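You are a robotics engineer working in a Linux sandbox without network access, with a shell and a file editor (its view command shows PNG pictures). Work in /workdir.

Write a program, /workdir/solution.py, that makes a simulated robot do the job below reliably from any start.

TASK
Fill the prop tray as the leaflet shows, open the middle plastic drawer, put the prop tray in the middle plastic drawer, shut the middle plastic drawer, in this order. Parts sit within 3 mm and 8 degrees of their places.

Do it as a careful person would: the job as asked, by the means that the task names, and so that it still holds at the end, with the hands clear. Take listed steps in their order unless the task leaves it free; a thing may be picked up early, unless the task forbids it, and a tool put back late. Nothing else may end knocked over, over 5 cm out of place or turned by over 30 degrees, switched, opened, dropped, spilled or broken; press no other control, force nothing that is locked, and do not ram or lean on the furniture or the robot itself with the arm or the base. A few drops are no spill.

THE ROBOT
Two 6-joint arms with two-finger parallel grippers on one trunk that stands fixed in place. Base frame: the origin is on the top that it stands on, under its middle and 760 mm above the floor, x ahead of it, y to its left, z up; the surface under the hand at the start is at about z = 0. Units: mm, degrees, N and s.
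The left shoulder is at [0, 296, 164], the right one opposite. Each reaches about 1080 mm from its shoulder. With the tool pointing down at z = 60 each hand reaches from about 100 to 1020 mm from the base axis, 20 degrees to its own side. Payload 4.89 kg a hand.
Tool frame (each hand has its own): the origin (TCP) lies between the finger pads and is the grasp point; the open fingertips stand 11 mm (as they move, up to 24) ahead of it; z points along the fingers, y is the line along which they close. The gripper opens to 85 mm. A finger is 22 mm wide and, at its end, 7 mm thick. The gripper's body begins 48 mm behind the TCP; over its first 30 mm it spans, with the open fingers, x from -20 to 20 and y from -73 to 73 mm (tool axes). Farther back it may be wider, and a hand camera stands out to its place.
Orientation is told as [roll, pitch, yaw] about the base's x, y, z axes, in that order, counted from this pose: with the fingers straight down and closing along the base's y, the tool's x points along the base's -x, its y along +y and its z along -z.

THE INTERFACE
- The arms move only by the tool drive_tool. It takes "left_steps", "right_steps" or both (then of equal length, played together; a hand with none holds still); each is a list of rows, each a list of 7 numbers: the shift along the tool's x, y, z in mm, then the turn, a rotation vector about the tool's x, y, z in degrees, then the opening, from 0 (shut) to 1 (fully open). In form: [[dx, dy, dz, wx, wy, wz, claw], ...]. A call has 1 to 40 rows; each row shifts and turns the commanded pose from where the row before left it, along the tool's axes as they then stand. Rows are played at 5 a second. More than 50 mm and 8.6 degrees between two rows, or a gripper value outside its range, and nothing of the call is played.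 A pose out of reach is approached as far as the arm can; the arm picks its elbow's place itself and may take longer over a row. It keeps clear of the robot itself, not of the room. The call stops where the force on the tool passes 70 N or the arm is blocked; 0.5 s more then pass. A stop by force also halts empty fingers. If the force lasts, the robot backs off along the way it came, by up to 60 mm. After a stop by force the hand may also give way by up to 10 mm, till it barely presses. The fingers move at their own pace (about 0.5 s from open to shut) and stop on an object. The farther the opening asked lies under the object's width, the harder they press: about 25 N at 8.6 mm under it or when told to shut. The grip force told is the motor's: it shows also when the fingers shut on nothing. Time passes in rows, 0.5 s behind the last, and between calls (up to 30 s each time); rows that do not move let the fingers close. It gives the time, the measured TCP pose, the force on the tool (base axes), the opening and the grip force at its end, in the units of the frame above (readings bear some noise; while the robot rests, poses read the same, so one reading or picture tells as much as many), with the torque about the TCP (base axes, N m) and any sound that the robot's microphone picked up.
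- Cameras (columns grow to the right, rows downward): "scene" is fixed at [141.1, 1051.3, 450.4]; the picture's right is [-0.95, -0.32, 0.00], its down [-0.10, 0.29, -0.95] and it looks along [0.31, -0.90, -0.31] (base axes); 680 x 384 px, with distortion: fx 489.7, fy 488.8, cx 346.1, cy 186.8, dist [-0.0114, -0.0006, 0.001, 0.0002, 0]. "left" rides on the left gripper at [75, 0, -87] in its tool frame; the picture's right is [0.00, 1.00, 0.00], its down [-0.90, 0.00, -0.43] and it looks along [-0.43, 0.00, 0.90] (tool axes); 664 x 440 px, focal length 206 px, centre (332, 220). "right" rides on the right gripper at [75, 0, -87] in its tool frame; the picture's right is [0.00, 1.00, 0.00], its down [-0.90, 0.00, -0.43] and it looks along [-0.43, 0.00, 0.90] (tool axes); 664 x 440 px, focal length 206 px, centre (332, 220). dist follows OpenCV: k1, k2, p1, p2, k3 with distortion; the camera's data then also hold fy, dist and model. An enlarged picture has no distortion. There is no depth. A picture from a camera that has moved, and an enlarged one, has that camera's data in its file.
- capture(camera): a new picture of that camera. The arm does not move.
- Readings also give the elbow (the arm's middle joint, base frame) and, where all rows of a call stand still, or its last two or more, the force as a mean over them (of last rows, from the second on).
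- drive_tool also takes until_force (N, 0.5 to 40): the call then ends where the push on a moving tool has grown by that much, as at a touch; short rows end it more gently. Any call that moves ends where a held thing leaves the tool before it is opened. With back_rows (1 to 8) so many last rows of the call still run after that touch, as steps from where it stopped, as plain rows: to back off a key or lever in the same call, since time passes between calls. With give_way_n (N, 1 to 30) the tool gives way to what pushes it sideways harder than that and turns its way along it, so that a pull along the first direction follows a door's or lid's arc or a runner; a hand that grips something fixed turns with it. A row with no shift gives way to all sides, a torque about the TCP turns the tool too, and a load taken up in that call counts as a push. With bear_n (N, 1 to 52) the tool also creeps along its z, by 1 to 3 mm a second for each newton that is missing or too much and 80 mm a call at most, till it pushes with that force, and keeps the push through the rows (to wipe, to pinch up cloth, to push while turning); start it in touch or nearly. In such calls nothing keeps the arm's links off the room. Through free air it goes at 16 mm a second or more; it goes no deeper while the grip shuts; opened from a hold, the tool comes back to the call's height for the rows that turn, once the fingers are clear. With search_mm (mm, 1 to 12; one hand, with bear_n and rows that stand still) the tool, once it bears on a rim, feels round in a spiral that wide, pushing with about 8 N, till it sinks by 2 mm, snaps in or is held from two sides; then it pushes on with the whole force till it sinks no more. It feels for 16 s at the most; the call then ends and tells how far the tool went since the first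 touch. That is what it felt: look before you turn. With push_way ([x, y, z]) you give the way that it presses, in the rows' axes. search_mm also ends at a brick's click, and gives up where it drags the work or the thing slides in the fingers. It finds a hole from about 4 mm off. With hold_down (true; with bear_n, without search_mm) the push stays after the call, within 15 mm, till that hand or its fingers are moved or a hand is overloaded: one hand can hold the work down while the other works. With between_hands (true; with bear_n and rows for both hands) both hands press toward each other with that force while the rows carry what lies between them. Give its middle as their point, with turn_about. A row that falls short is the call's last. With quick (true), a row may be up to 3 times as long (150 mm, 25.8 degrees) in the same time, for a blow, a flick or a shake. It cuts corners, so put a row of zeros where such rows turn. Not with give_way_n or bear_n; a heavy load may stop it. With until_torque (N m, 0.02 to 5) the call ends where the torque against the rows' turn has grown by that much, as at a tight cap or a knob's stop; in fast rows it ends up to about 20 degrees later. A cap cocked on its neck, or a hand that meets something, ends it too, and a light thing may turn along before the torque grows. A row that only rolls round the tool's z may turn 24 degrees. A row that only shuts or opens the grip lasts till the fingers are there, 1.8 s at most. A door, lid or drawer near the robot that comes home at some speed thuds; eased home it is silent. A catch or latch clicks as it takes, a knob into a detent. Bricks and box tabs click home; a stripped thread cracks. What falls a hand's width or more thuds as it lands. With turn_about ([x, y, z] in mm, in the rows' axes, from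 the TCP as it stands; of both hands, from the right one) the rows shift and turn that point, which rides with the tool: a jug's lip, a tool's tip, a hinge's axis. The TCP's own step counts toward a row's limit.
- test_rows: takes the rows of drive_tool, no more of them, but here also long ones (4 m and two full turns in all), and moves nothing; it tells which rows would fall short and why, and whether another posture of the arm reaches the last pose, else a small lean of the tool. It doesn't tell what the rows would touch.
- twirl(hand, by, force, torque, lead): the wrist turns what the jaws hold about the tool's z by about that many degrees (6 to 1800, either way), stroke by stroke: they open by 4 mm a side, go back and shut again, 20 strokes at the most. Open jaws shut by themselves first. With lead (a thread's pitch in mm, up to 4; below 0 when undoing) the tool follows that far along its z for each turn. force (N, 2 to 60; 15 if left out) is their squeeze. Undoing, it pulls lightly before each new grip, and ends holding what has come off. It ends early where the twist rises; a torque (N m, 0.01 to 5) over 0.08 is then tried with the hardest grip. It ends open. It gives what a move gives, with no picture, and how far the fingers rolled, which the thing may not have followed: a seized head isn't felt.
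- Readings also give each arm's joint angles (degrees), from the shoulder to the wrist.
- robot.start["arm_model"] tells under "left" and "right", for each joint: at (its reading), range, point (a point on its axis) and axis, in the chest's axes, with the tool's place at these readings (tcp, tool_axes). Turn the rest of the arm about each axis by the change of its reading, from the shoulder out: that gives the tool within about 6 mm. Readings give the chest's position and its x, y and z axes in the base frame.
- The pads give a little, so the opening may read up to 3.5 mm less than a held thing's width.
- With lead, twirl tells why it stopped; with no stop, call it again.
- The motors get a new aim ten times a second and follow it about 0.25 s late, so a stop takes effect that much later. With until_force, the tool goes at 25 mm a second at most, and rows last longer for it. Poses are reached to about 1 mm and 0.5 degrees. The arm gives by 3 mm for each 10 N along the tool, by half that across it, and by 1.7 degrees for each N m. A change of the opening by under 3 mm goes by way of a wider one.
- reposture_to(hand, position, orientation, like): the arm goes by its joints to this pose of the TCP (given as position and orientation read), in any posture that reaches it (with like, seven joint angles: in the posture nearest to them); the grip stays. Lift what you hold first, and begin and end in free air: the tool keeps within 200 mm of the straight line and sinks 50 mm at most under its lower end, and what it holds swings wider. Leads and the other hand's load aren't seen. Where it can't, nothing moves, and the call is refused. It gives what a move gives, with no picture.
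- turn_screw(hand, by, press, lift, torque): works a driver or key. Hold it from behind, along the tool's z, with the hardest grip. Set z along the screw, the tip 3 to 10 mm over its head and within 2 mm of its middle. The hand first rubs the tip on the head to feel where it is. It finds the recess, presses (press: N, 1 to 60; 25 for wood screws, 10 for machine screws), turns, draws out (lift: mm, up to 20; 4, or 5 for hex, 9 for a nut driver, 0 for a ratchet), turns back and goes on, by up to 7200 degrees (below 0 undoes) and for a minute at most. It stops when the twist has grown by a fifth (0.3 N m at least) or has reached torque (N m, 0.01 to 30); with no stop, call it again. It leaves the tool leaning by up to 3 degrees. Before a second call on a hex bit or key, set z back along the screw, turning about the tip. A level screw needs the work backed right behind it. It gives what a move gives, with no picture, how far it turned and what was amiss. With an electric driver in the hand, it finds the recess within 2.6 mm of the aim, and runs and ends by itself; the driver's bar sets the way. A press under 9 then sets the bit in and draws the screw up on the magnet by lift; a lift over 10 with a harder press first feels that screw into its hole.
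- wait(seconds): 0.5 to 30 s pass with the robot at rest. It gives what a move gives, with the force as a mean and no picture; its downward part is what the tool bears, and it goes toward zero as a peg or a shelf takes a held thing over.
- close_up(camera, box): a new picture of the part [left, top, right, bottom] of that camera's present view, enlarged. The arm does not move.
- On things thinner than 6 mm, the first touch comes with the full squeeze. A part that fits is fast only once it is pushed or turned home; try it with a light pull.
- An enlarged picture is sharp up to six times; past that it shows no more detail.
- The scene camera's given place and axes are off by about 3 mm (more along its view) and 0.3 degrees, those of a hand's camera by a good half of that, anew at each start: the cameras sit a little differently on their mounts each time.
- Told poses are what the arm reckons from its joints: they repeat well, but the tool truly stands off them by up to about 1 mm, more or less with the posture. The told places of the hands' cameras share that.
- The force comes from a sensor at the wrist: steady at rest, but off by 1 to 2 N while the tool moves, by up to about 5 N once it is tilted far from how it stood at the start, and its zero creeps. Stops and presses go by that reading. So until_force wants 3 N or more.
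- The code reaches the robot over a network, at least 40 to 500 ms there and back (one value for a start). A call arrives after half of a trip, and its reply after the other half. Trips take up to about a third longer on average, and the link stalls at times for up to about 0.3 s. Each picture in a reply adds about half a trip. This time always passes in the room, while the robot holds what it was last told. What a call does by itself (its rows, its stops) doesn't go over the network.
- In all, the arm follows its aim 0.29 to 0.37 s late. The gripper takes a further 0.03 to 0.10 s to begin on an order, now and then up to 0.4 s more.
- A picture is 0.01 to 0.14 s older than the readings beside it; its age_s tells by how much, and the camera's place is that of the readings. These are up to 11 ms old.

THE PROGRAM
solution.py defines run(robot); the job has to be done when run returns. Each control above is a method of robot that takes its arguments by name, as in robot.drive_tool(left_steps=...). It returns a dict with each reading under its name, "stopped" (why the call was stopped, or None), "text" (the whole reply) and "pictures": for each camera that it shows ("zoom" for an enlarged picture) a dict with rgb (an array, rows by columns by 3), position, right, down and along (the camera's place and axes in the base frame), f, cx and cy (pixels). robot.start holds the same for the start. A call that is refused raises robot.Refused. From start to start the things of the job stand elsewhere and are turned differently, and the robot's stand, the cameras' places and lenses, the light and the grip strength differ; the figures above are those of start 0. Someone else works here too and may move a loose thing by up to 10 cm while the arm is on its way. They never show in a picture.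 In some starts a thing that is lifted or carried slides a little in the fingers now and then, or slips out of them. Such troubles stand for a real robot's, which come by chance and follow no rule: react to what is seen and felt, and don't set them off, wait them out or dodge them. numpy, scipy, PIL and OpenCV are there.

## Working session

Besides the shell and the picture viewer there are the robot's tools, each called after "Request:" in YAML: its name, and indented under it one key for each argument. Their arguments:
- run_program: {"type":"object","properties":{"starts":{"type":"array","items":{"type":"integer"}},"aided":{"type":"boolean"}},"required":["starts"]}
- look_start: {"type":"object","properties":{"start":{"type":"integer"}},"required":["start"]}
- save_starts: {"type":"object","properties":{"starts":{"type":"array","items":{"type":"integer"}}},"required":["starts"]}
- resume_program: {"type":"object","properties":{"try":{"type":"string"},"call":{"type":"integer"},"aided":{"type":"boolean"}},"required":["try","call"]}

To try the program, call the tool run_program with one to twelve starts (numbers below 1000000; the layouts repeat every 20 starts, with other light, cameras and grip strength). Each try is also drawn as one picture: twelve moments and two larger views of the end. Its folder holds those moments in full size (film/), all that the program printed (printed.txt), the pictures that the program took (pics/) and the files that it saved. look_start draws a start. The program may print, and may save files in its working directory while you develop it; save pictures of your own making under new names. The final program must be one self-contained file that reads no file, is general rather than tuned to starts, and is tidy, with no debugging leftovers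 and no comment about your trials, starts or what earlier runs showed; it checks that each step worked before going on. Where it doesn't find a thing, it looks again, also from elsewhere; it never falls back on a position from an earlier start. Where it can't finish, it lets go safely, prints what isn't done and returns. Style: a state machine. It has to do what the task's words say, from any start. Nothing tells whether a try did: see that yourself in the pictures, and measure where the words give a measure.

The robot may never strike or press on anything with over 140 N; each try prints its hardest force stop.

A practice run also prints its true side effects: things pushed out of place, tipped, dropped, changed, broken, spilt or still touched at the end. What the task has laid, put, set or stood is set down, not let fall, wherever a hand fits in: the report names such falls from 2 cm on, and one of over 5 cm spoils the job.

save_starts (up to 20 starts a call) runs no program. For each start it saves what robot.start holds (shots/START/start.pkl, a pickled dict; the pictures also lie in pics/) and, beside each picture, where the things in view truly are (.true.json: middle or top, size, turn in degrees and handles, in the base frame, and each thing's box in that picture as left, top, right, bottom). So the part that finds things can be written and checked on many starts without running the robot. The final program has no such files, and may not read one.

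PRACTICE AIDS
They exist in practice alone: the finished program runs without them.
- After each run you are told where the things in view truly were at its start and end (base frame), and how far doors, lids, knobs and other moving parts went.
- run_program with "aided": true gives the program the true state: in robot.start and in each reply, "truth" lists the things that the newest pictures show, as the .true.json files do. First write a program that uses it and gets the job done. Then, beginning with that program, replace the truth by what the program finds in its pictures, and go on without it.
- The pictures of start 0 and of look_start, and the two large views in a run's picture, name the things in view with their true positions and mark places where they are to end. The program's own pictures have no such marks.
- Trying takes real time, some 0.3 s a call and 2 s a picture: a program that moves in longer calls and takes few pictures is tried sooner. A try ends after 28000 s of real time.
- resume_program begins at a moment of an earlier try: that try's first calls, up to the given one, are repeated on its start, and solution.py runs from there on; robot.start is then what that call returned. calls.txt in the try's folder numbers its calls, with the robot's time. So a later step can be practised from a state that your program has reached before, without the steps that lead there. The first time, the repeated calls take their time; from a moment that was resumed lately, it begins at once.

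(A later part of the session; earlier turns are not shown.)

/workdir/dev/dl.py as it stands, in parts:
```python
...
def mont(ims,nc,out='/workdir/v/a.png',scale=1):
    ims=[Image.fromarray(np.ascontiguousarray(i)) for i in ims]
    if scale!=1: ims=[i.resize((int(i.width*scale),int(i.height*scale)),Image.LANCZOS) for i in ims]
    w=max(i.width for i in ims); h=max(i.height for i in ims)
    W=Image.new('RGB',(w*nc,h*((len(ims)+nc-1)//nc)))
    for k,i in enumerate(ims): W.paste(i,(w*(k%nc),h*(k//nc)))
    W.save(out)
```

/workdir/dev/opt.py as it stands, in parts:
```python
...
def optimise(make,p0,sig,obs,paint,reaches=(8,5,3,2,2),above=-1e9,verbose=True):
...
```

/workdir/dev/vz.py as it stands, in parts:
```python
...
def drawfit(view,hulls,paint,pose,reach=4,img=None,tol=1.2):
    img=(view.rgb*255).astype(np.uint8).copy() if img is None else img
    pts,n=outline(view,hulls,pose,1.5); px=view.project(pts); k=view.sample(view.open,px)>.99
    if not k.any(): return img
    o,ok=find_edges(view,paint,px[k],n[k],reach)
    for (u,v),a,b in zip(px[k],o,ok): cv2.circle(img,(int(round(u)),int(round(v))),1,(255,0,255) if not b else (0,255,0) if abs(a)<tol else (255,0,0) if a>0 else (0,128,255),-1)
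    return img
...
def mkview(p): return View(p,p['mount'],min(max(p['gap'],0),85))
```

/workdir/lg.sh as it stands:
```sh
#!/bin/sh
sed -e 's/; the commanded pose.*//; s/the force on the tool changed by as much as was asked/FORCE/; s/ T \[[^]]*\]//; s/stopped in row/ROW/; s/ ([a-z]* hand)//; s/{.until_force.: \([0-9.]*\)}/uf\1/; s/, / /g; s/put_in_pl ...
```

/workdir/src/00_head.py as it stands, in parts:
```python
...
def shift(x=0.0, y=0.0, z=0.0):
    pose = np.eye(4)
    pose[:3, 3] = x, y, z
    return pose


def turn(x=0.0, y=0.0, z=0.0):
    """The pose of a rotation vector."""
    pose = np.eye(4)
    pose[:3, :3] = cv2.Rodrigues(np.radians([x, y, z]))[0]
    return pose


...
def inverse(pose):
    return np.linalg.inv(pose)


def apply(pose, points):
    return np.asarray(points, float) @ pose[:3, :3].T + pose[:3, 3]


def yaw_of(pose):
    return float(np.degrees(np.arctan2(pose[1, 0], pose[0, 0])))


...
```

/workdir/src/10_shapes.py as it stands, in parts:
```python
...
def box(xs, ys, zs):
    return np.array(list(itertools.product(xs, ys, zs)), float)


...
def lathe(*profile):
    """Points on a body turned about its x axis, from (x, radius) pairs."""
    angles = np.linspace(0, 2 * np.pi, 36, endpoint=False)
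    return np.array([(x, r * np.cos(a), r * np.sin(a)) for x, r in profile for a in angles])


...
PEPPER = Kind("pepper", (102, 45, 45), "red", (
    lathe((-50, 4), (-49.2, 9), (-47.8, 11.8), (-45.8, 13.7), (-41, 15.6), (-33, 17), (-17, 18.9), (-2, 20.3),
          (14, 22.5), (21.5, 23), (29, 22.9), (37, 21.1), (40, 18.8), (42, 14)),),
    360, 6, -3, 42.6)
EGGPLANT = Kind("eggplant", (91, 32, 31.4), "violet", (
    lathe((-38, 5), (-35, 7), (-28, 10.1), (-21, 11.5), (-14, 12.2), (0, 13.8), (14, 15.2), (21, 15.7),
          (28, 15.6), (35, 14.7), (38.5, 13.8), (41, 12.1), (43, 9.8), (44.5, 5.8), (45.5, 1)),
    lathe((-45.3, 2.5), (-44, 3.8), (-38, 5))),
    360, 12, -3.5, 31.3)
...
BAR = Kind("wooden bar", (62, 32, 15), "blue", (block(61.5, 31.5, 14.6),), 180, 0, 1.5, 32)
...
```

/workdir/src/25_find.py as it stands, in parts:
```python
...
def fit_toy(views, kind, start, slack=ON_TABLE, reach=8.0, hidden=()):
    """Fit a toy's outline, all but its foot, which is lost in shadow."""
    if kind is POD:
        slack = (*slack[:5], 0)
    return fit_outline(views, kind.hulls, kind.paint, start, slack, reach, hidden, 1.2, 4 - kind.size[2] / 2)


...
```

```bash
cd /workdir && cat dev/t25.py dev/opt.py dev/vz.py dev/t26.py dev/ed.py dev/e10.py; ls dev runs
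```

```text
exec(open('/workdir/dev/opt.py').read())
obs=[];dr=[]
for r in ['008_start%d'%s for s in (0,1,10,13)]+['012_start%d'%s for s in (3,5,6,7)]:
    s=int(r.split('start')[1]); P=views(r); c=cabpose(shot_truth(s))
    obs+=[(mkview(p),c,()) for n,p in P.items() if n<18 and p['f']<210 and p['hand']=='right']
    st=[p for p in P.values() if p['who']=='stow']
    if st:
        d=[t for t in st[0]['truth'] if t['name']=='middle plastic drawer']; dr.append((mkview(st[0]),cabpose(d),[apply(c,box((-25,330),(-135,135),(0,287)))])); print(six(inverse(c)@cabpose(d)),d[0]['now'])
def lip(xf,w,z,zt,xb=21):
    a=np.radians(np.linspace(-90,90,19)); 
    return np.array([(xb-(xb-xf-i)*np.cos(t)**1.0,(w-i)*np.sin(t),zz) for t in a for i,zz in ((0,z),(3,zt))])
def make(p):
    xf,xc,w,xb,r,z0,z1,z2,ins,wb,xfb,lx,lw=p
    pts=[]
    for z,i,ww,dx in ((z0,0,wb,xfb),(z1,0,w,0),(z2,ins,w,0)):
        plan=[(xf+i+dx,0),(xf+i+dx+(xc-xf)/4,(ww-r)/2),(xc+i+dx,ww-r),(xc+dx+.3*r+.7*i,ww-.3*r-.7*i),(xc+r+dx,ww-i),(xb-r,ww-i),(xb-i,ww-r)]
        pts+=[(x,s*y,z) for x,y in plan for s in (-1,1)]
    return (np.array(pts),*[lip(lx,lw,z-7,z+3) for z in (102,183,264)])
p=optimise(make,[15.5,22.6,137,330,9,27.5,280,287,5,135,0,-4,55],[3,3,5,5,3,3,3,1,2,3,3,3,5],obs,'white')
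def maked(p):
    xf,w,r,z,lx,lw=p
    return (np.array([(x,s*y,z) for x,y in ((xf,w-r),(xf+.3*r,w-.3*r),(xf+r,w),(260,w)) for s in (-1,1)]),lip(lx,lw,z-10,z))
q=optimise(maked,[20,118,10,184,-4,55],[3,3,3,.5,3,5],dr,'pale')
ims=[drawfit(v,make(p),'white',c) for v,c,_ in obs[-2:]]+[drawfit(v,maked(q),'pale',c) for v,c,_ in dr[-1:]]
mont(ims,3)
for v,c,_ in obs:
    if v.pose[2,3]<475:
        f=fit_outline([v],make(p),'white',c@flat(6,-8,2),reach=25); print(six(inverse(c)@f.pose),f.support)
for v,c,h in dr:
        f=fit_outline([v],maked(q),'pale',c@flat(6,-5,2),reach=15,hidden=h); print('dr',six(inverse(c)@f.pose),f.support)
exec(open('/workdir/intray.py').read().split("if __name__")[0])
def optimise(make,p0,sig,obs,paint,reaches=(8,5,3,2,2),above=-1e9,verbose=True):
    # obs: (view,pose,hidden); support-function linearisation
    p=np.array(p0,float); sig=np.array(sig,float)*np.ones(len(p))
    for reach in reaches:
        H=make(p); Hd=[make(p+0.2*np.eye(len(p))[i]) for i in range(len(p))]; A=[];b=[];W=[]
        for v,pose,hid in obs:
            pts,n=outline(v,H,pose); px=v.project(pts); mask=v.open&~v.cover(hid,grow=2)
            k=(np.minimum(v.sample(mask,px-4*n),v.sample(mask,px+4*n))>.99)&(apply(inverse(pose),pts)[:,2]>above)
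            if k.sum()<5: continue
            pts,n,px=pts[k],n[k],px[k]; g=apply(inverse(v.pose),pts)[:,2]/v.f
            o,ok=find_edges(v,paint,px,n,max(reach/np.median(g),2.5))
            S=np.array([(v.project(apply(pose,h))@n.T).max(0)-(px*n).sum(1) for h in H]); own=np.abs(S).argmin(0)
            J=np.zeros((len(px),len(p)))
            for j,h in enumerate(H):
                m=own==j
                if not m.any(): continue
                P=v.project(apply(pose,h)); idx=cv2.convexHull(P.astype(np.float32),returnPoints=False).ravel(); a=P[idx]; c=np.roll(a,-1,0)
                t=np.clip(((px[m][:,None]-a)*(c-a)).sum(2)/(((c-a)**2).sum(1)+1e-9),0,1); d=np.linalg.norm(a+t[...,None]*(c-a)-px[m][:,None],axis=2); e=d.argmin(1); tt=t[np.arange(m.sum()),e][:,None]
                for i in range(len(p)):
                    D=(v.project(apply(pose,Hd[i][j]))-P)[idx]/0.2
                    J[m,i]=((D[e]*(1-tt)+np.roll(D,-1,0)[e]*tt)*n[m]).sum(1)
            A.append(J*g[:,None]); b.append(o*g); W.append(ok/(1+(o*g/np.maximum(reach/2,.7*g))**2)**2/(0.3+g*g))
        A,b,W=np.vstack(A),np.hstack(b),np.hstack(W)*0.05
        p=p+np.linalg.solve((A.T*W)@A+np.diag(1/sig**2),(A.T*W)@b-(p-p0)/sig**2)
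    if verbose: print('rms',np.sqrt((W*b*b).sum()/W.sum()).round(2),'n',len(obs),np.round(p,1).tolist())
    return p
import glob as _g
for _f in sorted(_g.glob('/workdir/src/*.py')): exec(compile(open(_f).read(),_f,'exec'))
exec(open('/workdir/dev/dl.py').read())
np.set_printoptions(precision=2,suppress=True,linewidth=220)
def draw(view,items,img=None):
    img=(view.rgb*255).astype(np.uint8).copy() if img is None else img
    for hulls,pose in items:
        pts,_=outline(view,hulls,pose,1.0)
        for u,v in np.round(view.project(pts)).astype(int):
            if 0<=u<img.shape[1] and 0<=v<img.shape[0]: img[v,u]=(0,255,255)
    return img
def tpose(t,z=None): return flat(*t['centre'][:2],t['yaw'],t['centre'][2] if z is None else z)
def six(T): return np.r_[T[:3,3],rotation_of(T)]
STARTS=sorted({int(f.split('start')[1].split('/')[0]) for f in _g.glob('/workdir/runs/*_start*/data.pkl')})
def drawfit(view,hulls,paint,pose,reach=4,img=None,tol=1.2):
    img=(view.rgb*255).astype(np.uint8).copy() if img is None else img
    pts,n=outline(view,hulls,pose,1.5); px=view.project(pts); k=view.sample(view.open,px)>.99
    if not k.any(): return img
    o,ok=find_edges(view,paint,px[k],n[k],reach)
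    for (u,v),a,b in zip(px[k],o,ok): cv2.circle(img,(int(round(u)),int(round(v))),1,(255,0,255) if not b else (0,255,0) if abs(a)<tol else (255,0,0) if a>0 else (0,128,255),-1)
    return img
def mounts(D): return {h:fit_mount(D[h+'_fing1']).pose for h in HANDS}
KINDS={'carrot':CARROT,'eggplant':EGGPLANT,'lemon':LEMON,'pod':POD,'pepper':PEPPER,'bar':BAR}
def cabpose(T):
    d=[t for t in T if t['name']=='middle plastic drawer'][0]; i=[t for t in T if t['name']=='middle plastic drawer inside']
    v=np.array(d['centre'][:2])-d['handles'][0][:2]
    return flat(*d['handles'][0][:2],np.degrees(np.arctan2(v[1],v[0])))
def shot_truth(s):
    import json
    out=[]
    for f in _g.glob(f'/workdir/shots/{s%20}/pics/*.true.json'):
        j=json.load(open(f)); j=j['things'] if isinstance(j,dict) else j
        for t in j:
            t.pop('box',None)
            if t not in out: out.append(t)
    return out
def views(run): return pickle.load(open(f'/workdir/runs/{run}/views.pkl','rb'))
def mkview(p): return View(p,p['mount'],min(max(p['gap'],0),85))
exec(open('/workdir/dev/opt.py').read())
import collections,os
OBS=collections.defaultdict(list)
for r in ['008_start%d'%s for s in (1,3,6,10)]+['012_start%d'%s for s in (3,5,6,7)]:
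    seen=set()
    for n,p in views(r).items():
        w=p['who']
        if p['place'] is None or p['f']<210: continue
        tag='hover' if 'sight' in w else 'tray' if w.startswith('inspect') else 'hand' if w=='put_in_place' else None
        if not tag: continue
        v=None
        for t in p['truth']:
            k=NAMES.get(t['name'])
            if k is None or k in DIVIDERS or t['tilt']>2: continue
            if tag!='tray' and k is not LEAFLET[p['place']].kind: continue
            z=t['centre'][2]-k.size[2]/2
            if not {'hover':z<2,'tray':2<z<6,'hand':z>20}[tag]: continue
            key=(tag,t['name'],tuple(t['centre']),p['hand'])
            if key in seen: continue
            v=v or mkview(p)
            if tag=='hover' and length((np.array(t['centre'])-v.tool[:3,3])[:2])>110: continue
            seen.add(key); pose=tpose(t,{'hover':k.size[2]/2,'tray':k.size[2]/2+4,'hand':None}[tag])
            q={a:p[a] for a in p if a!='truth'}; q['rgb']=np.array(q['rgb'],np.uint8)
            OBS[k.name].append((q,pose,tag,r,n))
pickle.dump(dict(OBS),open('/workdir/dev/toyobs.pkl','wb'))
for k in (CARROT,EGGPLANT,PEPPER,LEMON,BAR,POD):
    for tag in ('hover','hand','tray'):
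        E=[]
        for q,pose,t,r,n in OBS[k.name]:
            if t==tag: f=fit_toy([mkview(q)],k,pose); m=inverse(pose)@f.pose; E.append((*m[:2,3],yaw_of(m),f.support))
        if E: print(k.name,tag,len(E),np.mean(E,0),np.std(E,0))
ims=[]
for tag in ('hover','hand','tray'):
    for q,pose,t,r,n in [o for o in OBS['carrot'] if o[2]==tag][-2:]: ims.append(drawfit(mkview(q),CARROT.hulls,'carrot',pose,reach=8,tol=2))
mont(ims,3)
import glob
def sub(old,new):
    hits=[f for f in sorted(glob.glob('/workdir/src/*.py')) if old in open(f).read()]
    assert len(hits)==1 and open(hits[0]).read().count(old)==1,(hits,old)
    s=open(hits[0]).read(); open(hits[0],'w').write(s.replace(old,new))
def span(a,b,new):
    hits=[f for f in sorted(glob.glob('/workdir/src/*.py')) if a in open(f).read()]
    assert len(hits)==1 and open(hits[0]).read().count(a)==1,(hits,a)
    s=open(hits[0]).read(); i=s.index(a); j=s.index(b,i+1) if b else len(s); open(hits[0],'w').write(s[:i]+new+s[j:])
def _state(job,tag):
    T=job.rig.robot.capture(camera='right')['truth']
    tr=[t for t in T if t['name']=='prop tray'][0]; tray=flat(*tr['centre'][:2],tr['yaw'],tr['centre'][2]-28)
    o=[]
    for t in [t for t in T if 'centre' in t]:
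        m=inverse(tray)@flat(*t['centre'][:2],t.get('yaw',0),t['centre'][2])
        if abs(m[0,3])<106 and abs(m[1,3])<88 and abs(m[2,3])<50 and 'divider' not in t['name'] and 'tray' not in t['name']: o.append(f"{t['name'].split()[-1][:4]}({m[0,3]:.0f},{m[1,3]:.0f};{yaw_of(m):.0f},t{t.get('tilt')})")
    print(tag,tr['centre'],tr['yaw'],tr['tilt'],*o); return tray
def experiment(job):
    rig=job.rig; hand='right'; job.hand=hand
    job.tray=_state(job,'start'); job.cabinet=flat(694,-344,-53.6); job.drawer_out=210; job.leaflet=flat(2000,0,0)
    tool = TRAY_TAB @ turn(z=90) @ DOWN @ shift(z=-tip_reach(6))
    rig.opening[hand]=20; rig.move(hand, shift(z=40) @ job.tray @ tool, 6); job.feel_to(job.tray@tool); _state(job,'down')
    rig.grip(hand,0); _state(job,'grip')
    rig.move(hand, shift(z=20) @ rig.pose(hand), 4); _state(job,'lift')
    drawer = job.cabinet @ shift(-210)
    body = balls(box(np.linspace(-92, 92, 7), np.linspace(-74, 74, 6), (15, 40)), 15)
    end = drawer @ TRAY_STOWED @ turn(z=-90)
    path=job.room(hand,load=moved(inverse(tool), body)).route(rig.pose(hand),shift(*-25 * drawer[:2, 0], 85) @ end @ tool)
    print('  ',[(*np.round(p[:3,3]).astype(int).tolist(),round(lean_and_twist(p)[1])) for p in path])
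    rig.follow(hand,gently([rig.pose(hand)]+path[:12]))
    _state(job,'route a')
    rig.follow(hand,gently([rig.pose(hand)]+path[12:24]))
    _state(job,'route b')
    rig.follow(hand,gently([rig.pose(hand)]+path[24:]))
    _state(job,'route c')
def gently(poses,step=12,angle=3):
    costs=[max(apart(a,b)/step,length(rotation_of(inverse(a)@b))/angle,1e-6) for a,b in zip(poses,poses[1:])]
    ends=np.r_[0,np.cumsum(costs)]; count=int(ends[-1])+4
    paces=np.minimum(1,np.minimum(np.arange(count)+1,count-np.arange(count))/4)
    out=[]
    for t in np.interp(np.cumsum(paces)/paces.sum()*ends[-1],ends,range(len(poses))):
        i=min(int(t),len(poses)-2); a,b=poses[i:i+2]; t-=i
        out.append(shift(*(b-a)[:3,3]*t)@a@turn(*rotation_of(inverse(a)@b)*t))
    return out
dev:
base0.py
dl.py
e1.py
e10.py
e2.py
e3.py
e4.py
e5.py
ed.py
kin0.py
leaf.py
opt.py
src_v1
t1.py
t10.py
t11.py
t12.py
t13.py
t14.py
t15.py
t16.py
t17.py
t18.py
t2.py
t20.py
t21.py
t22.py
t23.py
t24.py
t25.py
t26.py
t3.py
t4.py
t5.py
t6.py
t7.py
t8.py
t9.py
toyobs.pkl
vz.py
wrap.py

runs:
002_start8
003_start8
004_start8
005_start11
005_start12
005_start17
005_start2
005_start4
005_start9
006_start8
007_start4
007_start8
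007_start9
008_start0
008_start1
008_start10
008_start13
008_start3
008_start5
008_start6
008_start7
009_start10
010_start10
011_start10
012_start3
012_start5
012_start6
012_start7
```

```bash
cd /workdir && cat intray.py cmp.py sv.py inhand.py dev/dl.py && python3 -c "
import json
j=json.load(open('shots/0/pics/000_scene.true.json'))
for t in (j['things'] if isinstance(j,dict) else j): print(t)
"
```

```text
# intray.py RUN... : true poses of parts in the tray frame whenever they change
exec(open('/workdir/dev/vz.py').read())
import sys
NAMES={'toy pepper':PEPPER,'toy eggplant':EGGPLANT,'toy carrot':CARROT,'toy lemon':LEMON,'flat wooden bar':BAR,'coffee pod':POD,'long divider':LONG,'short divider':SHORT}
def in_tray(T):
    tr=[t for t in T if t['name']=='prop tray']
    if not tr: return None,{}
    tray=flat(*tr[0]['centre'][:2],tr[0]['yaw'],tr[0]['centre'][2]-28); out={}
    for i,pl in enumerate(LEAFLET):
        for t in T:
            if NAMES.get(t['name']) is pl.kind:
                m=inverse(tray@pl.pose)@tpose(t)
                if length(m[:3,3])<25: out[i]=(*np.round(m[:3,3],1),round(wrap(yaw_of(m),pl.kind.period)),t['tilt'])
    return tray,out
if __name__=='__main__':
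  for r in sys.argv[1:]:
    last={}; print(r)
    for n,p in views(r).items():
        tray,o=in_tray(p['truth'] or [])
        ch=[f"{LEAFLET[i].kind.name.split()[-1][:4]}({v[0]},{v[1]},{v[2]:.0f};{v[3]},t{v[4]})" for i,v in o.items() if last.get(i)!=v]
        last.update(o)
        if ch: print(' ',n,p['who'][:8],*ch)
# cmp.py RUN... : measured ('sits') against true in-tray offsets, when either changes
exec(open('/workdir/intray.py').read().split("if __name__")[0])
import re
for r in sys.argv[1:]:
    L=open(f'/workdir/runs/{r}/log.txt').read().split('\n'); last={}; print(r)
    for n,p in views(r).items():
        tray,o=in_tray(p['truth'] or []); i=[j for j,l in enumerate(L) if l.startswith(f'#{n} pic')][0]; S={}
        for l in L[i+1:]:
            if not l.startswith('   '): break
            m=re.match(r'   sits (.*) \[(.*)\]',l)
            if m: S[m[1]]=[float(x) for x in m[2].split()]
        out=[]
        for k,v in o.items():
            if k<3 or abs(v[2])>8: continue
            if k in last and np.hypot(v[0]-last[k][0],v[1]-last[k][1])<1.5 and abs(v[3]-last[k][3])<2: continue
            last[k]=v; s=S.get(LEAFLET[k].kind.name)
            out.append(f"{LEAFLET[k].kind.name.split()[-1][:4]}({v[0]},{v[1]};{v[3]},t{v[4]})"+(f"~({s[0]:.1f},{s[1]:.1f};{s[2]:.0f})" if s else ''))
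        if out: print(' ',n,p['who'][:4],p['hand'][0],*out)
# sv.py ncols run:n,n,... | run:/who/
exec(open('/workdir/dev/dl.py').read())
import sys,cv2
ims=[]
for a in sys.argv[2:]:
    r,k=a.split(':'); P=pickle.load(open(f'/workdir/runs/{r}/views.pkl','rb'))
    for n in ([int(x) for x in k.split(',')] if k[0].isdigit() else [n for n in P if k in P[n]['who']]):
        im=np.array(P[n]['rgb']).astype(np.uint8).copy(); cv2.putText(im,f'{r} #{n}',(5,430),0,.6,(0,255,0),1); ims.append(im)
mont(ims,int(sys.argv[1]),scale=min(1,3/int(sys.argv[1])))
# inhand.py RUN... : true pose of the held thing against what the grasp assumed, and what vision said
exec(open('/workdir/intray.py').read().split("if __name__")[0])
for r in sys.argv[1:]:
    L=open(f'/workdir/runs/{r}/log.txt').read().split('\n')
    for n,p in views(r).items():
        if not p['who'].startswith('put') or p['tool'] is None: continue
        k=LEAFLET[p['place']].kind; v=mkview(p); th=v.tool@inverse(p['tool'])
        i=[j for j,l in enumerate(L) if l.startswith(f'#{n} pic')][0]
        for t in p['truth']:
            if NAMES.get(t['name']) is k and length(np.array(t['centre'])-th[:3,3])<30:
                m=inverse(th)@tpose(t); print(r,n,k.name[:8],np.round(m[:3,3],1),round(wrap(yaw_of(m),k.period),1),'t',t['tilt'],'|',L[i+1].split('[')[-1][:70])
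import pickle,glob,numpy as np
from PIL import Image
def data(s): return pickle.load(open(sorted(glob.glob(f'/workdir/runs/*_start{s}/data.pkl'))[0],'rb'))
def mont(ims,nc,out='/workdir/v/a.png',scale=1):
    ims=[Image.fromarray(np.ascontiguousarray(i)) for i in ims]
    if scale!=1: ims=[i.resize((int(i.width*scale),int(i.height*scale)),Image.LANCZOS) for i in ims]
    w=max(i.width for i in ims); h=max(i.height for i in ims)
    W=Image.new('RGB',(w*nc,h*((len(ims)+nc-1)//nc)))
    for k,i in enumerate(ims): W.paste(i,(w*(k%nc),h*(k//nc)))
    W.save(out)
{'name': 'prop tray', 'centre': [292.0, 22.0, 28.0], 'size': [212.0, 176.0, 56.0], 'yaw': 170.0, 'tilt': 0, 'foot_top_z': [0.0, 56.0], 'handles': [[269.0, 26.0, 45.0]], 'box': [371, 212, 486, 265]}
{'name': 'long divider', 'centre': [484.0, 82.0, 22.0], 'size': [123.0, 3.0, 20.0], 'yaw': -101.0, 'tilt': 0, 'foot_top_z': [12.0, 32.0], 'box': [326, 219, 354, 245]}
{'name': 'long divider', 'centre': [528.0, 73.0, 22.0], 'size': [123.0, 3.0, 20.0], 'yaw': -101.0, 'tilt': 0, 'foot_top_z': [12.0, 32.0], 'box': [308, 215, 338, 241]}
{'name': 'short divider', 'centre': [573.0, 64.0, 22.0], 'size': [77.0, 3.0, 20.0], 'yaw': -101.0, 'tilt': 0, 'foot_top_z': [12.0, 32.0], 'box': [298, 215, 317, 234]}
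{'name': 'toy carrot', 'centre': [343.0, -284.0, 20.0], 'size': [114.0, 40.0, 40.0], 'yaw': -3.0, 'tilt': 0, 'foot_top_z': [0.0, 40.0], 'box': [410, 183, 450, 198]}
{'name': 'toy eggplant', 'centre': [344.0, -191.0, 16.0], 'size': [91.0, 32.0, 31.0], 'yaw': 114.0, 'tilt': 0, 'foot_top_z': [0.0, 31.0], 'box': [416, 196, 432, 211]}
{'name': 'toy pepper', 'centre': [609.0, -140.0, 22.0], 'size': [102.0, 45.0, 45.0], 'yaw': -140.0, 'tilt': 0, 'foot_top_z': [0.0, 45.0], 'box': [306, 187, 342, 206]}
{'name': 'toy lemon', 'centre': [268.0, -372.0, 25.0], 'size': [70.0, 51.0, 51.0], 'yaw': -7.0, 'tilt': 0, 'foot_top_z': [0.0, 51.0], 'box': [448, 173, 471, 190]}
{'name': 'flat wooden bar', 'centre': [591.0, -305.0, 8.0], 'size': [62.0, 32.0, 15.0], 'yaw': -85.0, 'tilt': 0, 'foot_top_z': [0.0, 15.0], 'box': [342, 179, 356, 190]}
{'name': 'coffee pod', 'centre': [404.0, -492.0, 22.0], 'size': [46.0, 46.0, 44.0], 'yaw': 163.0, 'tilt': 0, 'foot_top_z': [0.0, 44.0], 'box': [415, 161, 429, 177]}
{'name': 'toy carrot', 'centre': [283.0, 416.0, 20.0], 'size': [114.0, 40.0, 40.0], 'yaw': -27.0, 'tilt': 0, 'foot_top_z': [0.0, 40.0], 'box': [364, 305, 425, 355]}
{'name': 'toy eggplant', 'centre': [247.0, 270.0, 16.0], 'size': [91.0, 32.0, 31.0], 'yaw': 145.0, 'tilt': 0, 'foot_top_z': [0.0, 31.0], 'box': [413, 279, 455, 304]}
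{'name': 'toy lemon', 'centre': [358.0, 247.0, 25.0], 'size': [70.0, 51.0, 51.0], 'yaw': 162.0, 'tilt': 0, 'foot_top_z': [0.0, 51.0], 'box': [359, 256, 393, 284]}
{'name': 'coffee pod', 'centre': [423.0, 375.0, 22.0], 'size': [46.0, 46.0, 44.0], 'yaw': -47.0, 'tilt': 0, 'foot_top_z': [0.0, 44.0], 'box': [304, 281, 331, 317]}
{'name': 'middle plastic drawer', 'centre': [729.0, -578.0, 136.0], 'handles': [[655.0, -426.0, 183.0]], 'moves': 'slides', 'axis': [-0.44, 0.9, 0.0], 'now': 0.0, 'shut_open': [0.0, 210.0], 'box': [301, 104, 376, 139]}
{'name': 'middle plastic drawer inside', 'top': [708.0, -535.0, 122.0], 'size': [216.0, 184.0], 'yaw': -154.0}
```

```bash
cd /workdir && ./lg.sh 012_start7 230 | tail -75
```

```text
#309 563.7 adjust/bring/travel l n5  [383.6 22.1 107.9] [0.2 -0.3 15.5] F [-0.1 0.5 -0.3] gap 59.2 0.0 
#310 566.1 adjust/come_down/feel_to l n8 uf5.0 [385.2 22.2 71.9] [-0.1 0.1 15.9] F [0.6 0.1 0.0] gap 59.2 0.1 
#311 568.2 adjust/come_down/feel_to l n6 uf5.0 [384.5 22.9 45.7] [-0.1 0.1 15.8] F [0.0 -0.2 0.5] gap 59.2 0.0 
#312 569.6 adjust/grip l n2  [384.5 22.9 45.7] [-0.1 0.1 15.9] F [-0.2 -0.2 0.4] gap 50.9 13.0 
#313 570.8 adjust l n2  [384.2 22.8 51.0] [-0.1 0.1 15.9] F [0.5 0.1 -0.5] gap 50.9 13.2 
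#314 571.9 adjust/come_down/feel_to l n1 uf5.0 [385.0 21.1 52.2] [-0.1 0.1 15.8] F [0.7 0.2 -0.1] gap 50.9 13.2 
#315 574.0 adjust/set_down l n6 uf3 [385.2 21.1 46.2] [0.2 -0.2 15.5] F [0.5 0.4 -0.1] gap 50.9 13.5 
   set [ 0.18 -0.07  0.49]
#316 575.4 adjust/set_down/let_go/grip l n2  [385.2 21.2 46.1] [0.2 -0.2 15.5] F [0.3 -0.1 0.0] gap 54.7 0.0 
#317 577.8 adjust/set_down/let_go l n8  [384.8 21.0 95.8] [0.2 -0.2 15.5] F [0.2 0.1 -1.2] gap 54.7 0.1 
#318 579.3 inspect/bring/grip l n2  [384.8 21.0 95.8] [0.2 -0.2 15.5] F [0.2 -0.5 -1.2] gap 84.8 0.1 
#319 581.4 inspect/bring/travel l n6  [350.6 71.0 160.0] [0.2 -0.3 15.5] F [-0.4 -0.9 -0.6] gap 84.8 0.0 
#320 pic inspect/locate_tray ('toy lemon' [385.0 21.0 29.0] -165.0 0)
   tray [-0.02  0.67 -0.04  0.99  0.3 ]
   sits wooden bar [0.62 1.83 0.6  0.91]
   sits lemon [ 0.3  -0.28  0.63  1.  ]
   sits pepper [0.03 0.13 1.08 0.91]
   sits long divider [ 0.04 -0.56 -0.01  0.98]
   sits carrot [ 0.93  0.97 -3.13  0.94]
   sits coffee pod [-0.32  0.2   0.    1.  ]
   sits long divider [ 0.01 -0.72  0.05  0.99]
   sits eggplant [ 0.12 -0.05  0.44  0.97]
   sits short divider [ 0.07  0.31 -0.15  0.99]
#321 586.0 open_drawer/locate_cabinet/hover/bring/park/travel l n16  [380.4 430.4 398.5] [-0.3 0.2 0.2] F [0.2 -0.2 0.2] gap 84.8 0.1 
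#322 589.5 open_drawer/locate_cabinet/hover/bring/travel r n13  [766.3 -359.6 375.4] [0.1 -0.1 -66.9] F [-0.5 0.1 0.1] gap 85.1 0.1 
#323 pic open_drawer/locate_cabinet
   cabinet [-1.16 -0.73  0.44  0.48]
#324 593.5 open_drawer/slide_drawer/bring/park/travel r n13  [400.0 -380.5 400.6] [0.1 0.1 0.1] F [0.1 0.3 -0.1] gap 85.1 0.1 
#325 595.1 open_drawer/slide_drawer/bring/grip l n2  [380.5 430.3 398.5] [-0.3 0.2 0.2] F [0.5 0.1 0.1] gap 37.8 0.0 
#326 602.2 open_drawer/slide_drawer/bring/travel l n31  [709.6 -258.3 205.7] [70.2 3.3 -147.2] F [0.9 0.7 0.9] gap 37.8 0.0 
#327 604.6 open_drawer/slide_drawer/feel_to l n8 uf5.0 [732.1 -288.0 192.8] [70.1 3.3 -147.2] F [0.6 0.5 0.9] gap 37.8 0.0 
#328 607.0 open_drawer/slide_drawer/grip l n2  [732.2 -288.3 193.0] [70.2 3.3 -147.2] F [0.8 -0.6 1.6] gap 7.7 33.3 
#329 612.6 open_drawer/slide_drawer/glide l n24 uf15 [691.9 -194.0 192.6] [70.3 3.3 -147.2] F [1.6 -0.4 1.5] gap 7.7 33.6 
#330 618.2 open_drawer/slide_drawer/glide l n24 uf15 [649.8 -101.6 191.5] [70.4 3.3 -147.0] F [1.1 -1.5 0.2] gap 7.7 33.7 
#331 620.6 open_drawer/slide_drawer/grip l n2  [649.8 -101.5 191.0] [70.5 3.7 -147.0] F [0.9 -0.2 1.4] gap 38.1 0.1 
#332 622.0 open_drawer/slide_drawer l n3  [628.4 -70.4 204.4] [70.5 3.8 -147.0] F [0.8 -0.1 1.7] gap 38.1 0.1 
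#333 629.1 stow/bring/park/travel l n31  [381.3 429.4 402.4] [0.0 0.2 0.1] F [0.8 -1.5 -0.1] gap 38.1 0.0 
#334 632.6 stow/bring/travel r n13  [705.7 -219.4 330.4] [0.0 -0.1 -66.4] F [-0.1 0.0 0.2] gap 85.1 0.1 
#335 pic stow ('middle plastic drawer' [729.0 -278.0 136.0] 202.4 None)
   drawer [ 7.91  0.71 -0.07  0.5 ]
#336 637.1 stow/bring/travel r n17  [320.4 17.1 159.4] [0.3 -0.2 -74.1] F [-0.3 0.1 0.3] gap 85.1 0.0 
#337 pic stow/locate_tray
   tray [ 0.84 -0.33 -0.04  1.    0.32]
#338 639.7 stow r n7  [330.1 65.8 94.6] [0.2 0.1 -74.5] F [-0.3 0.3 0.4] gap 19.8 0.0 
#339 642.3 stow/feel_to r n9 uf5.0 [329.8 65.9 54.1] [-0.3 0.1 -74.5] F [-0.4 0.0 0.1] gap 19.8 0.0 
#340 643.7 stow/grip r n2  [329.9 65.9 54.1] [-0.3 0.1 -74.5] F [0.5 0.0 0.4] gap 6.1 32.9 
#341 646.2 stow/glide r n8  [329.8 65.3 73.9] [-0.3 0.1 -74.5] F [-0.1 -0.2 -3.3] gap 6.1 33.5 
#342 651.5 stow/glide r n22  [329.5 64.8 261.9] [-0.3 0.1 -74.5] F [-0.3 0.1 -3.1] gap 6.1 33.0 
#343 658.0 stow/glide r n28  [552.4 -26.0 261.5] [-0.5 -0.1 -70.3] F [-0.7 0.2 -2.4] gap 6.1 33.0 
#344 664.4 stow/glide r n28  [722.1 -198.4 260.5] [0.0 0.3 -66.7] F [0.0 0.3 -3.3] gap 6.1 33.7 
#345 666.2 stow/glide r n4  [721.7 -198.6 260.0] [-0.4 0.3 -66.7] F [-0.5 0.2 -2.6] gap 6.1 33.2 
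#346 pic stow ('prop tray' [701.0 -208.0 234.0] 23.0 0) ('long divider' [674.0 -251.0 220.0] -157.0 0) ('long divider' [651.0 -199.0 221.0] -157.0 0) ('short divider' [770.0 -209.0 220.0] -157.0 0) ('toy carrot' [685.0 -277.0 230.
#347 669.3 stow/glide r n10 uf5 [733.0 -224.1 246.4] [-0.4 -0.2 -66.7] F [-0.4 0.3 -3.0] gap 6.1 32.9 
#348 673.4 stow/glide r n16 uf5 [732.5 -224.6 182.6] [-0.2 0.3 -66.7] F [-0.7 -0.5 -2.7] gap 6.1 33.3 
#349 676.2 stow r n15 uf4 [732.1 -225.0 176.8] [-0.1 0.2 -66.7] F [-0.3 -0.3 -1.9] gap 6.1 33.3 ROW 11: FORCE
   stowed [-0.15 -0.9  -2.2 ]
#350 677.6 stow/let_go/grip r n2  [732.1 -225.0 176.8] [-0.1 0.2 -66.7] F [-0.4 0.0 0.3] gap 17.9 0.1 
#351 680.0 stow/let_go r n8  [732.2 -225.0 226.6] [-0.1 0.2 -66.7] F [-0.2 -0.2 -0.2] gap 17.9 0.1 
#352 681.6 stow/bring/grip r n2  [732.2 -225.0 226.4] [-0.1 0.2 -66.7] F [-0.4 0.4 -0.1] gap 85.1 0.1 
#353 683.5 stow/bring/travel r n5  [717.5 -244.2 300.2] [-0.1 0.2 -66.7] F [-0.4 0.2 -0.2] gap 85.1 0.1 
#354 pic stow ('prop tray' [711.0 -235.0 150.0] 23.0 0) ('long divider' [684.0 -278.0 136.0] -157.0 0) ('long divider' [662.0 -225.0 136.0] -157.0 0) ('short divider' [780.0 -236.0 136.0] -157.0 1) ('toy carrot' [696.0 -304.0 146.
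#355 687.7 shut_drawer/slide_drawer/bring/park/travel r n13  [400.4 -381.7 400.4] [-0.2 0.0 0.4] F [0.1 0.4 -0.4] gap 85.1 0.0 
#356 694.7 shut_drawer/slide_drawer/bring/travel l n31  [629.8 -70.7 205.3] [70.6 3.4 -146.8] F [0.8 0.0 1.4] gap 38.1 0.0 
#357 697.2 shut_drawer/slide_drawer/feel_to l n8 uf5.0 [649.6 -101.9 191.2] [70.0 3.5 -147.4] F [0.6 0.5 1.2] gap 38.1 0.1 
#358 698.8 shut_drawer/slide_drawer/grip l n2  [649.6 -101.9 191.1] [70.0 3.2 -147.4] F [0.2 0.9 1.3] gap 7.7 33.4 
#359 704.4 shut_drawer/slide_drawer/glide l n24 uf15 [691.0 -195.9 191.1] [70.2 3.2 -147.2] F [0.5 0.7 1.2] gap 7.7 33.5 
#360 710.0 shut_drawer/slide_drawer/glide l n24 uf15 [732.3 -290.2 192.4] [70.1 3.3 -147.1] F [-0.9 1.6 -3.0] gap 7.7 33.8  heard:thud
#361 711.9 shut_drawer/slide_drawer/grip l n2  [732.1 -289.8 192.2] [70.1 3.1 -147.1] F [-0.1 0.1 1.5] gap 38.1 0.0 
#362 713.3 shut_drawer/slide_drawer l n3  [711.4 -259.4 206.7] [70.3 3.6 -147.1] F [1.4 -0.6 1.3] gap 38.1 0.1 
#363 720.4 shut_drawer/locate_cabinet/hover/bring/park/travel l n31  [376.0 428.5 399.7] [0.0 -0.2 0.2] F [1.0 -0.1 -0.6] gap 38.1 0.0 
#364 723.8 shut_drawer/locate_cabinet/hover/bring/travel r n13  [766.0 -359.2 375.1] [0.1 0.0 -66.5] F [-0.6 -0.5 0.2] gap 85.1 0.0 
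#365 pic shut_drawer/locate_cabinet ('prop tray' [793.0 -423.0 150.0] 23.0 0) ('long divider' [767.0 -466.0 136.0] -157.0 0) ('long divider' [744.0 -413.0 136.0] -157.0 0) ('short divider' [863.0 -424.0 136.0] -157.0 0) ('toy carr
   cabinet [ 0.9  -2.95  0.44  0.48]
#366 727.6 withdraw/park/travel r n13  [399.8 -379.1 400.5] [-0.1 0.3 0.0] F [0.3 -0.2 0.1] gap 85.1 0.0 
  cpu 30.567326475999998
```

```bash
cd /workdir && grep -n "left the tool" runs/*/log.txt | cut -c1-200; cat > dev/t27.py <<'EOF'
exec(open('/workdir/dev/opt.py').read())
OBS=pickle.load(open('/workdir/dev/toyobs.pkl','rb'))
O=[(mkview(q),pose,()) for q,pose,t,r,n in OBS['carrot']]; tags=[o[2] for o in OBS['carrot']]
print(len(O),tags)
XS=[-47,-28,-9,0,9,19,24,28]
def make(p):
    pitch,z0,xt,xl,rl,*rs=p
    body=lathe((xt,0.6),(xt+1,2.2),(xt+2.5,3.2),(xt+4.5,4.1),*zip(XS,rs),(32,14),(34,10))
    leaf=lathe((34,6),(40,7),(xl-7,rl),(xl-3,rl-.7),(xl,5))
    T=shift(19,0,z0)@turn(y=-pitch)@shift(-19)
    return apply(T,body),apply(T,leaf)
p=optimise(make,[6,0,-56.5,57,10.3,5.4,10.4,15.3,17.5,19.2,20,19.2,17.6],[8,2,3,3,2]+[1.5]*8,O,'carrot',above=-17)
ims=[]
for tag in ('hover','hand','tray'):
    for (v,pose,_),t in [o for o in zip(O,tags) if o[1]==tag][-2:]: ims.append(drawfit(v,make(p),'carrot',pose,reach=8,tol=2))
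mont(ims,3)
EOF
python3 dev/t27.py
```

```text
runs/007_start9/log.txt:43:#40 70.7 _run_module_as_main/_run_code/pick r n4  [458.2, 31.0, 110.1] [-0.1, 0.2, 88.2] F [-0.4, 0.3, -0.1] T [0.0, -0.05, -0.01] gap 0.0 20.0 stopped in row 4 (right hand)
runs/007_start9/log.txt:44:PICK: stopped in row 4 (right hand): the held thing left the tool; the commanded pose is now the measured one
runs/008_start0/log.txt:72:#66 112.2 put_in_place r n15  [303.5, 81.7, 105.7] [-0.2, 0.3, 148.8] F [0.2, -0.8, 0.3] T [0.11, 0.01, -0.01] gap 0.0 20.1 stopped in row 13 (right hand): the held thing le
runs/008_start0/log.txt:73:PLACE: stopped in row 13 (right hand): the held thing left the tool; the commanded pose is now the measured one
runs/008_start13/log.txt:72:#66 118.2 put_in_place r n11  [328.1, -22.3, 104.9] [-0.2, 0.1, 100.4] F [1.0, 0.9, 0.9] T [-0.11, 0.11, -0.02] gap 0.0 32.0 stopped in row 10 (right hand): the held thing 
runs/008_start13/log.txt:73:PLACE: stopped in row 10 (right hand): the held thing left the tool; the commanded pose is now the measured one
runs/012_start6/log.txt:180:#137 246.8 recover r n3  [250.8, -290.0, 59.5] [-0.2, -0.1, 98.1] F [0.0, 0.2, -0.6] T [-0.01, -0.02, 0.02] gap 2.8 0.0 stopped in row 3 (right hand): the held thing left t
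29 ['hover', 'tray', 'tray', 'hover', 'hover', 'hover', 'tray', 'tray', 'hover', 'tray', 'tray', 'hover', 'hand', 'tray', 'tray', 'tray', 'tray', 'tray', 'hover', 'hand', 'hover', 'hover', 'hand', 'tray', 'tray', 'tray', 'tray', 'tray', 'tray']
rms 0.43 n 29 [12.7, 0.1, -59.3, 57.1, 10.2, 5.4, 11.0, 15.6, 17.7, 19.2, 20.0, 19.0, 17.9]
```

View /workdir/v/a.png

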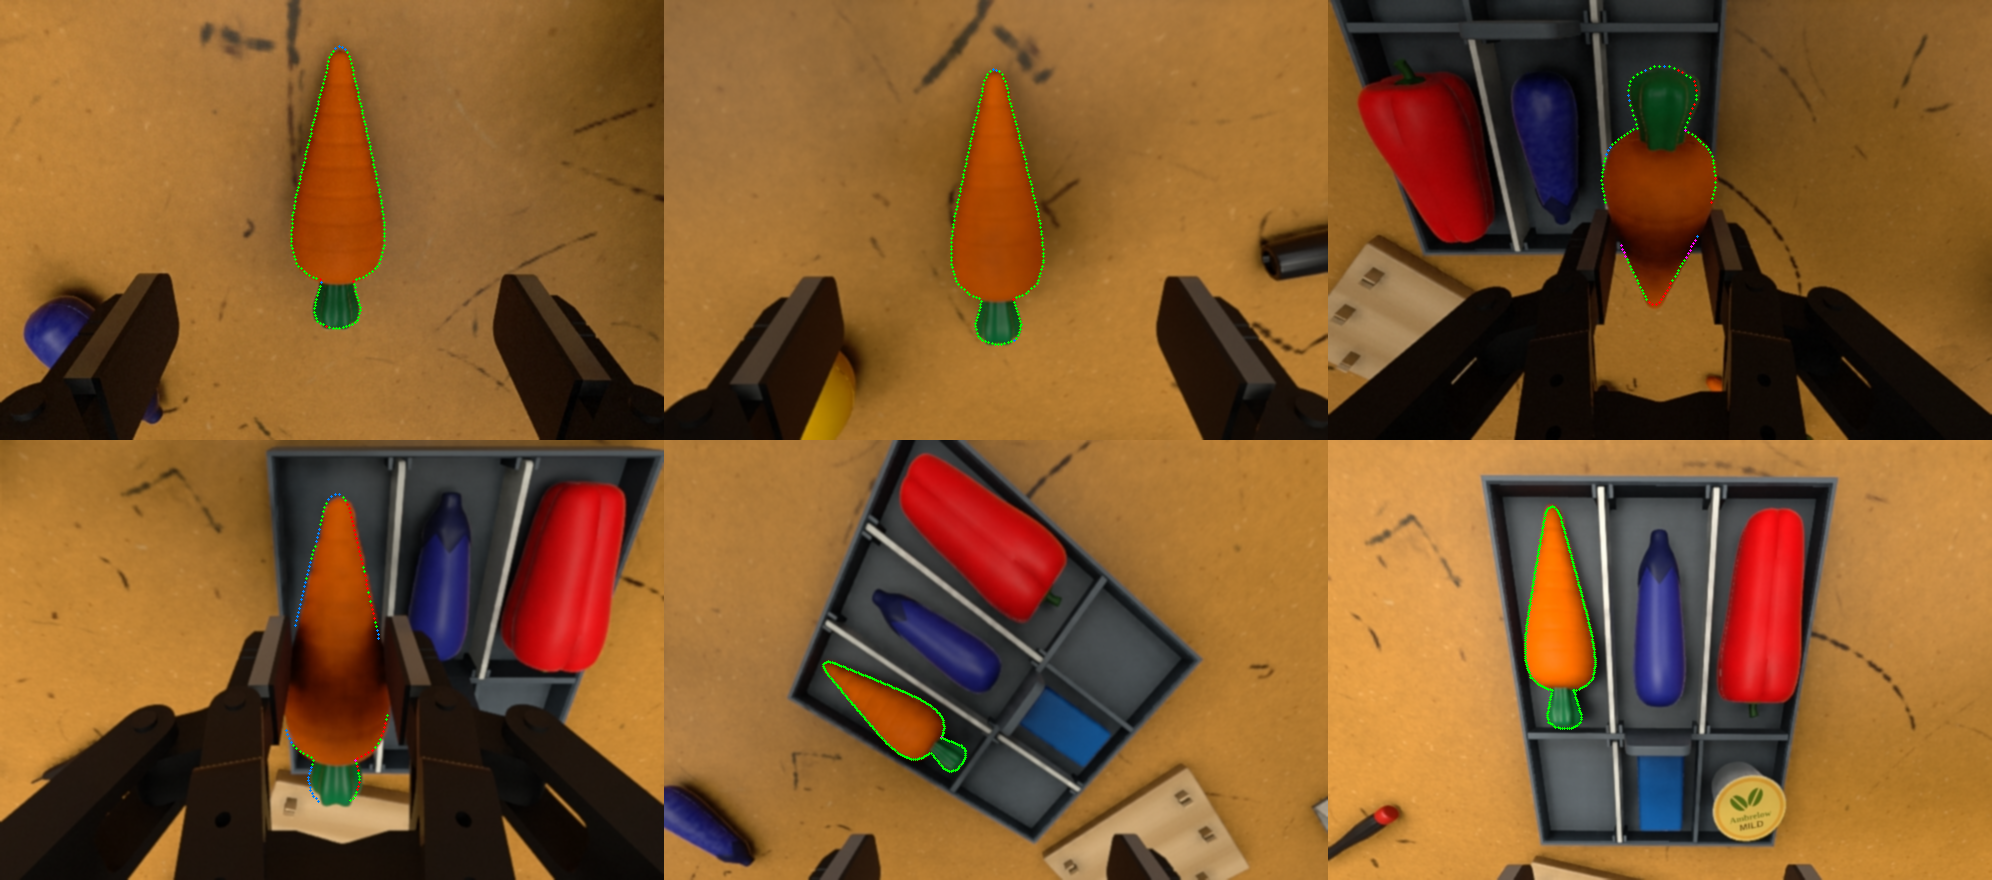

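```bash
cd /workdir && cat > dev/t28.py <<'EOF'
exec(open('/workdir/dev/opt.py').read())
from dataclasses import replace
OBS=pickle.load(open('/workdir/dev/toyobs.pkl','rb'))
ims=[]
def go(k,make,p0,sig,above=None):
    O=[(mkview(q),pose,()) for q,pose,t,r,n in OBS[k.name]]; tags=[o[2] for o in OBS[k.name]]
    p=optimise(make,p0,sig,O,k.paint,above=above or 4-k.size[2]/2)
    k2=replace(k,hulls=make(p))
    for tag in ('hover','hand','tray'):
        E=[]
        for (v,pose,_),t in zip(O,tags):
            if t==tag: f=fit_toy([v],k2,pose); m=inverse(pose)@f.pose; E.append((*m[:2,3],yaw_of(m),f.support)); last=(v,pose)
        if E: print(k.name,tag,len(E),np.mean(E,0),np.std(E,0)); ims.append(drawfit(last[0],make(p),k.paint,last[1],reach=8,tol=2))
PX=[-41,-33,-17,-2,14,21.5,29,37]
def pep(p):
    pitch,z0,x0,x1,sy,yaw,y0,*rs=p
    b=lathe((x0,4),(x0+.8,9),(x0+2.2,11.8),(x0+4.2,13.7),*zip(PX,rs),(x1-2,18.8),(x1,14))*(1,1+sy/20,1)
    return (apply(shift(21,y0,z0)@turn(z=yaw)@turn(y=-pitch)@shift(-21),b),)
go(PEPPER,pep,[3,0,-50,42,0,0,0,15.6,17,18.9,20.3,22.5,23,22.9,21.1],[6,2,2,2,1,1,1]+[1.5]*8)
EX=[-35,-28,-21,-14,0,14,21,28,35]
def egg(p):
    pitch,z0,x0,x1,*rs=p
    T=shift(21,0,z0)@turn(y=-pitch)@shift(-21)
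    return apply(T,lathe((-38,5),*zip(EX,rs),(x1-7,13.8),(x1-4.5,12.1),(x1-2.5,9.8),(x1-1,5.8),(x1,1))),apply(T,lathe((x0,2.5),(x0+1.3,3.8),(-38,5)))
go(EGGPLANT,egg,[2,0,-45.3,45.5,7,10.1,11.5,12.2,13.8,15.2,15.7,15.6,14.7],[6,2,2,2]+[1.5]*9)
go(BAR,lambda p:(box((-p[0],p[0]),(-p[1],p[1]),(-7.5,p[2])),),[30.75,15.75,7.3],[2,2,2])
mont(ims,3)
EOF
python3 dev/t28.py
```

```text
rms 0.47 n 45 [4.8, -0.0, -50.5, 41.5, -0.0, -0.1, 0.3, 15.8, 17.2, 18.9, 20.3, 22.5, 23.1, 22.8, 21.0]
pepper hover 11 [ 0.09 -0.36  0.14  0.95] [0.91 0.41 0.38 0.05]
pepper hand 4 [ 0.72  0.04 -0.04  0.92] [0.82 0.37 0.32 0.04]
pepper tray 30 [-0.24  0.02 -0.09  0.98] [0.74 0.55 0.31 0.02]
rms 0.44 n 29 [4.1, -0.4, -45.3, 45.2, 7.5, 10.2, 11.2, 12.2, 13.7, 14.9, 15.5, 15.4, 14.4]
eggplant hover 8 [-0.11  0.33  0.08  0.99] [0.43 0.43 0.32 0.01]
eggplant hand 4 [-0.12  0.41 -0.18  0.92] [0.24 0.51 0.38 0.08]
eggplant tray 17 [-0.21  0.18 -0.06  0.99] [0.67 0.38 0.26 0.01]
rms 0.42 n 32 [30.1, 15.6, 7.0]
wooden bar hover 8 [-0.01  0.14  0.08  0.97] [0.54 0.28 0.25 0.01]
wooden bar hand 4 [ 0.02  0.09 -0.02  0.93] [0.6  0.32 0.28 0.05]
wooden bar tray 20 [-0.17  0.38  0.07  0.98] [0.94 0.53 0.23 0.03]
```

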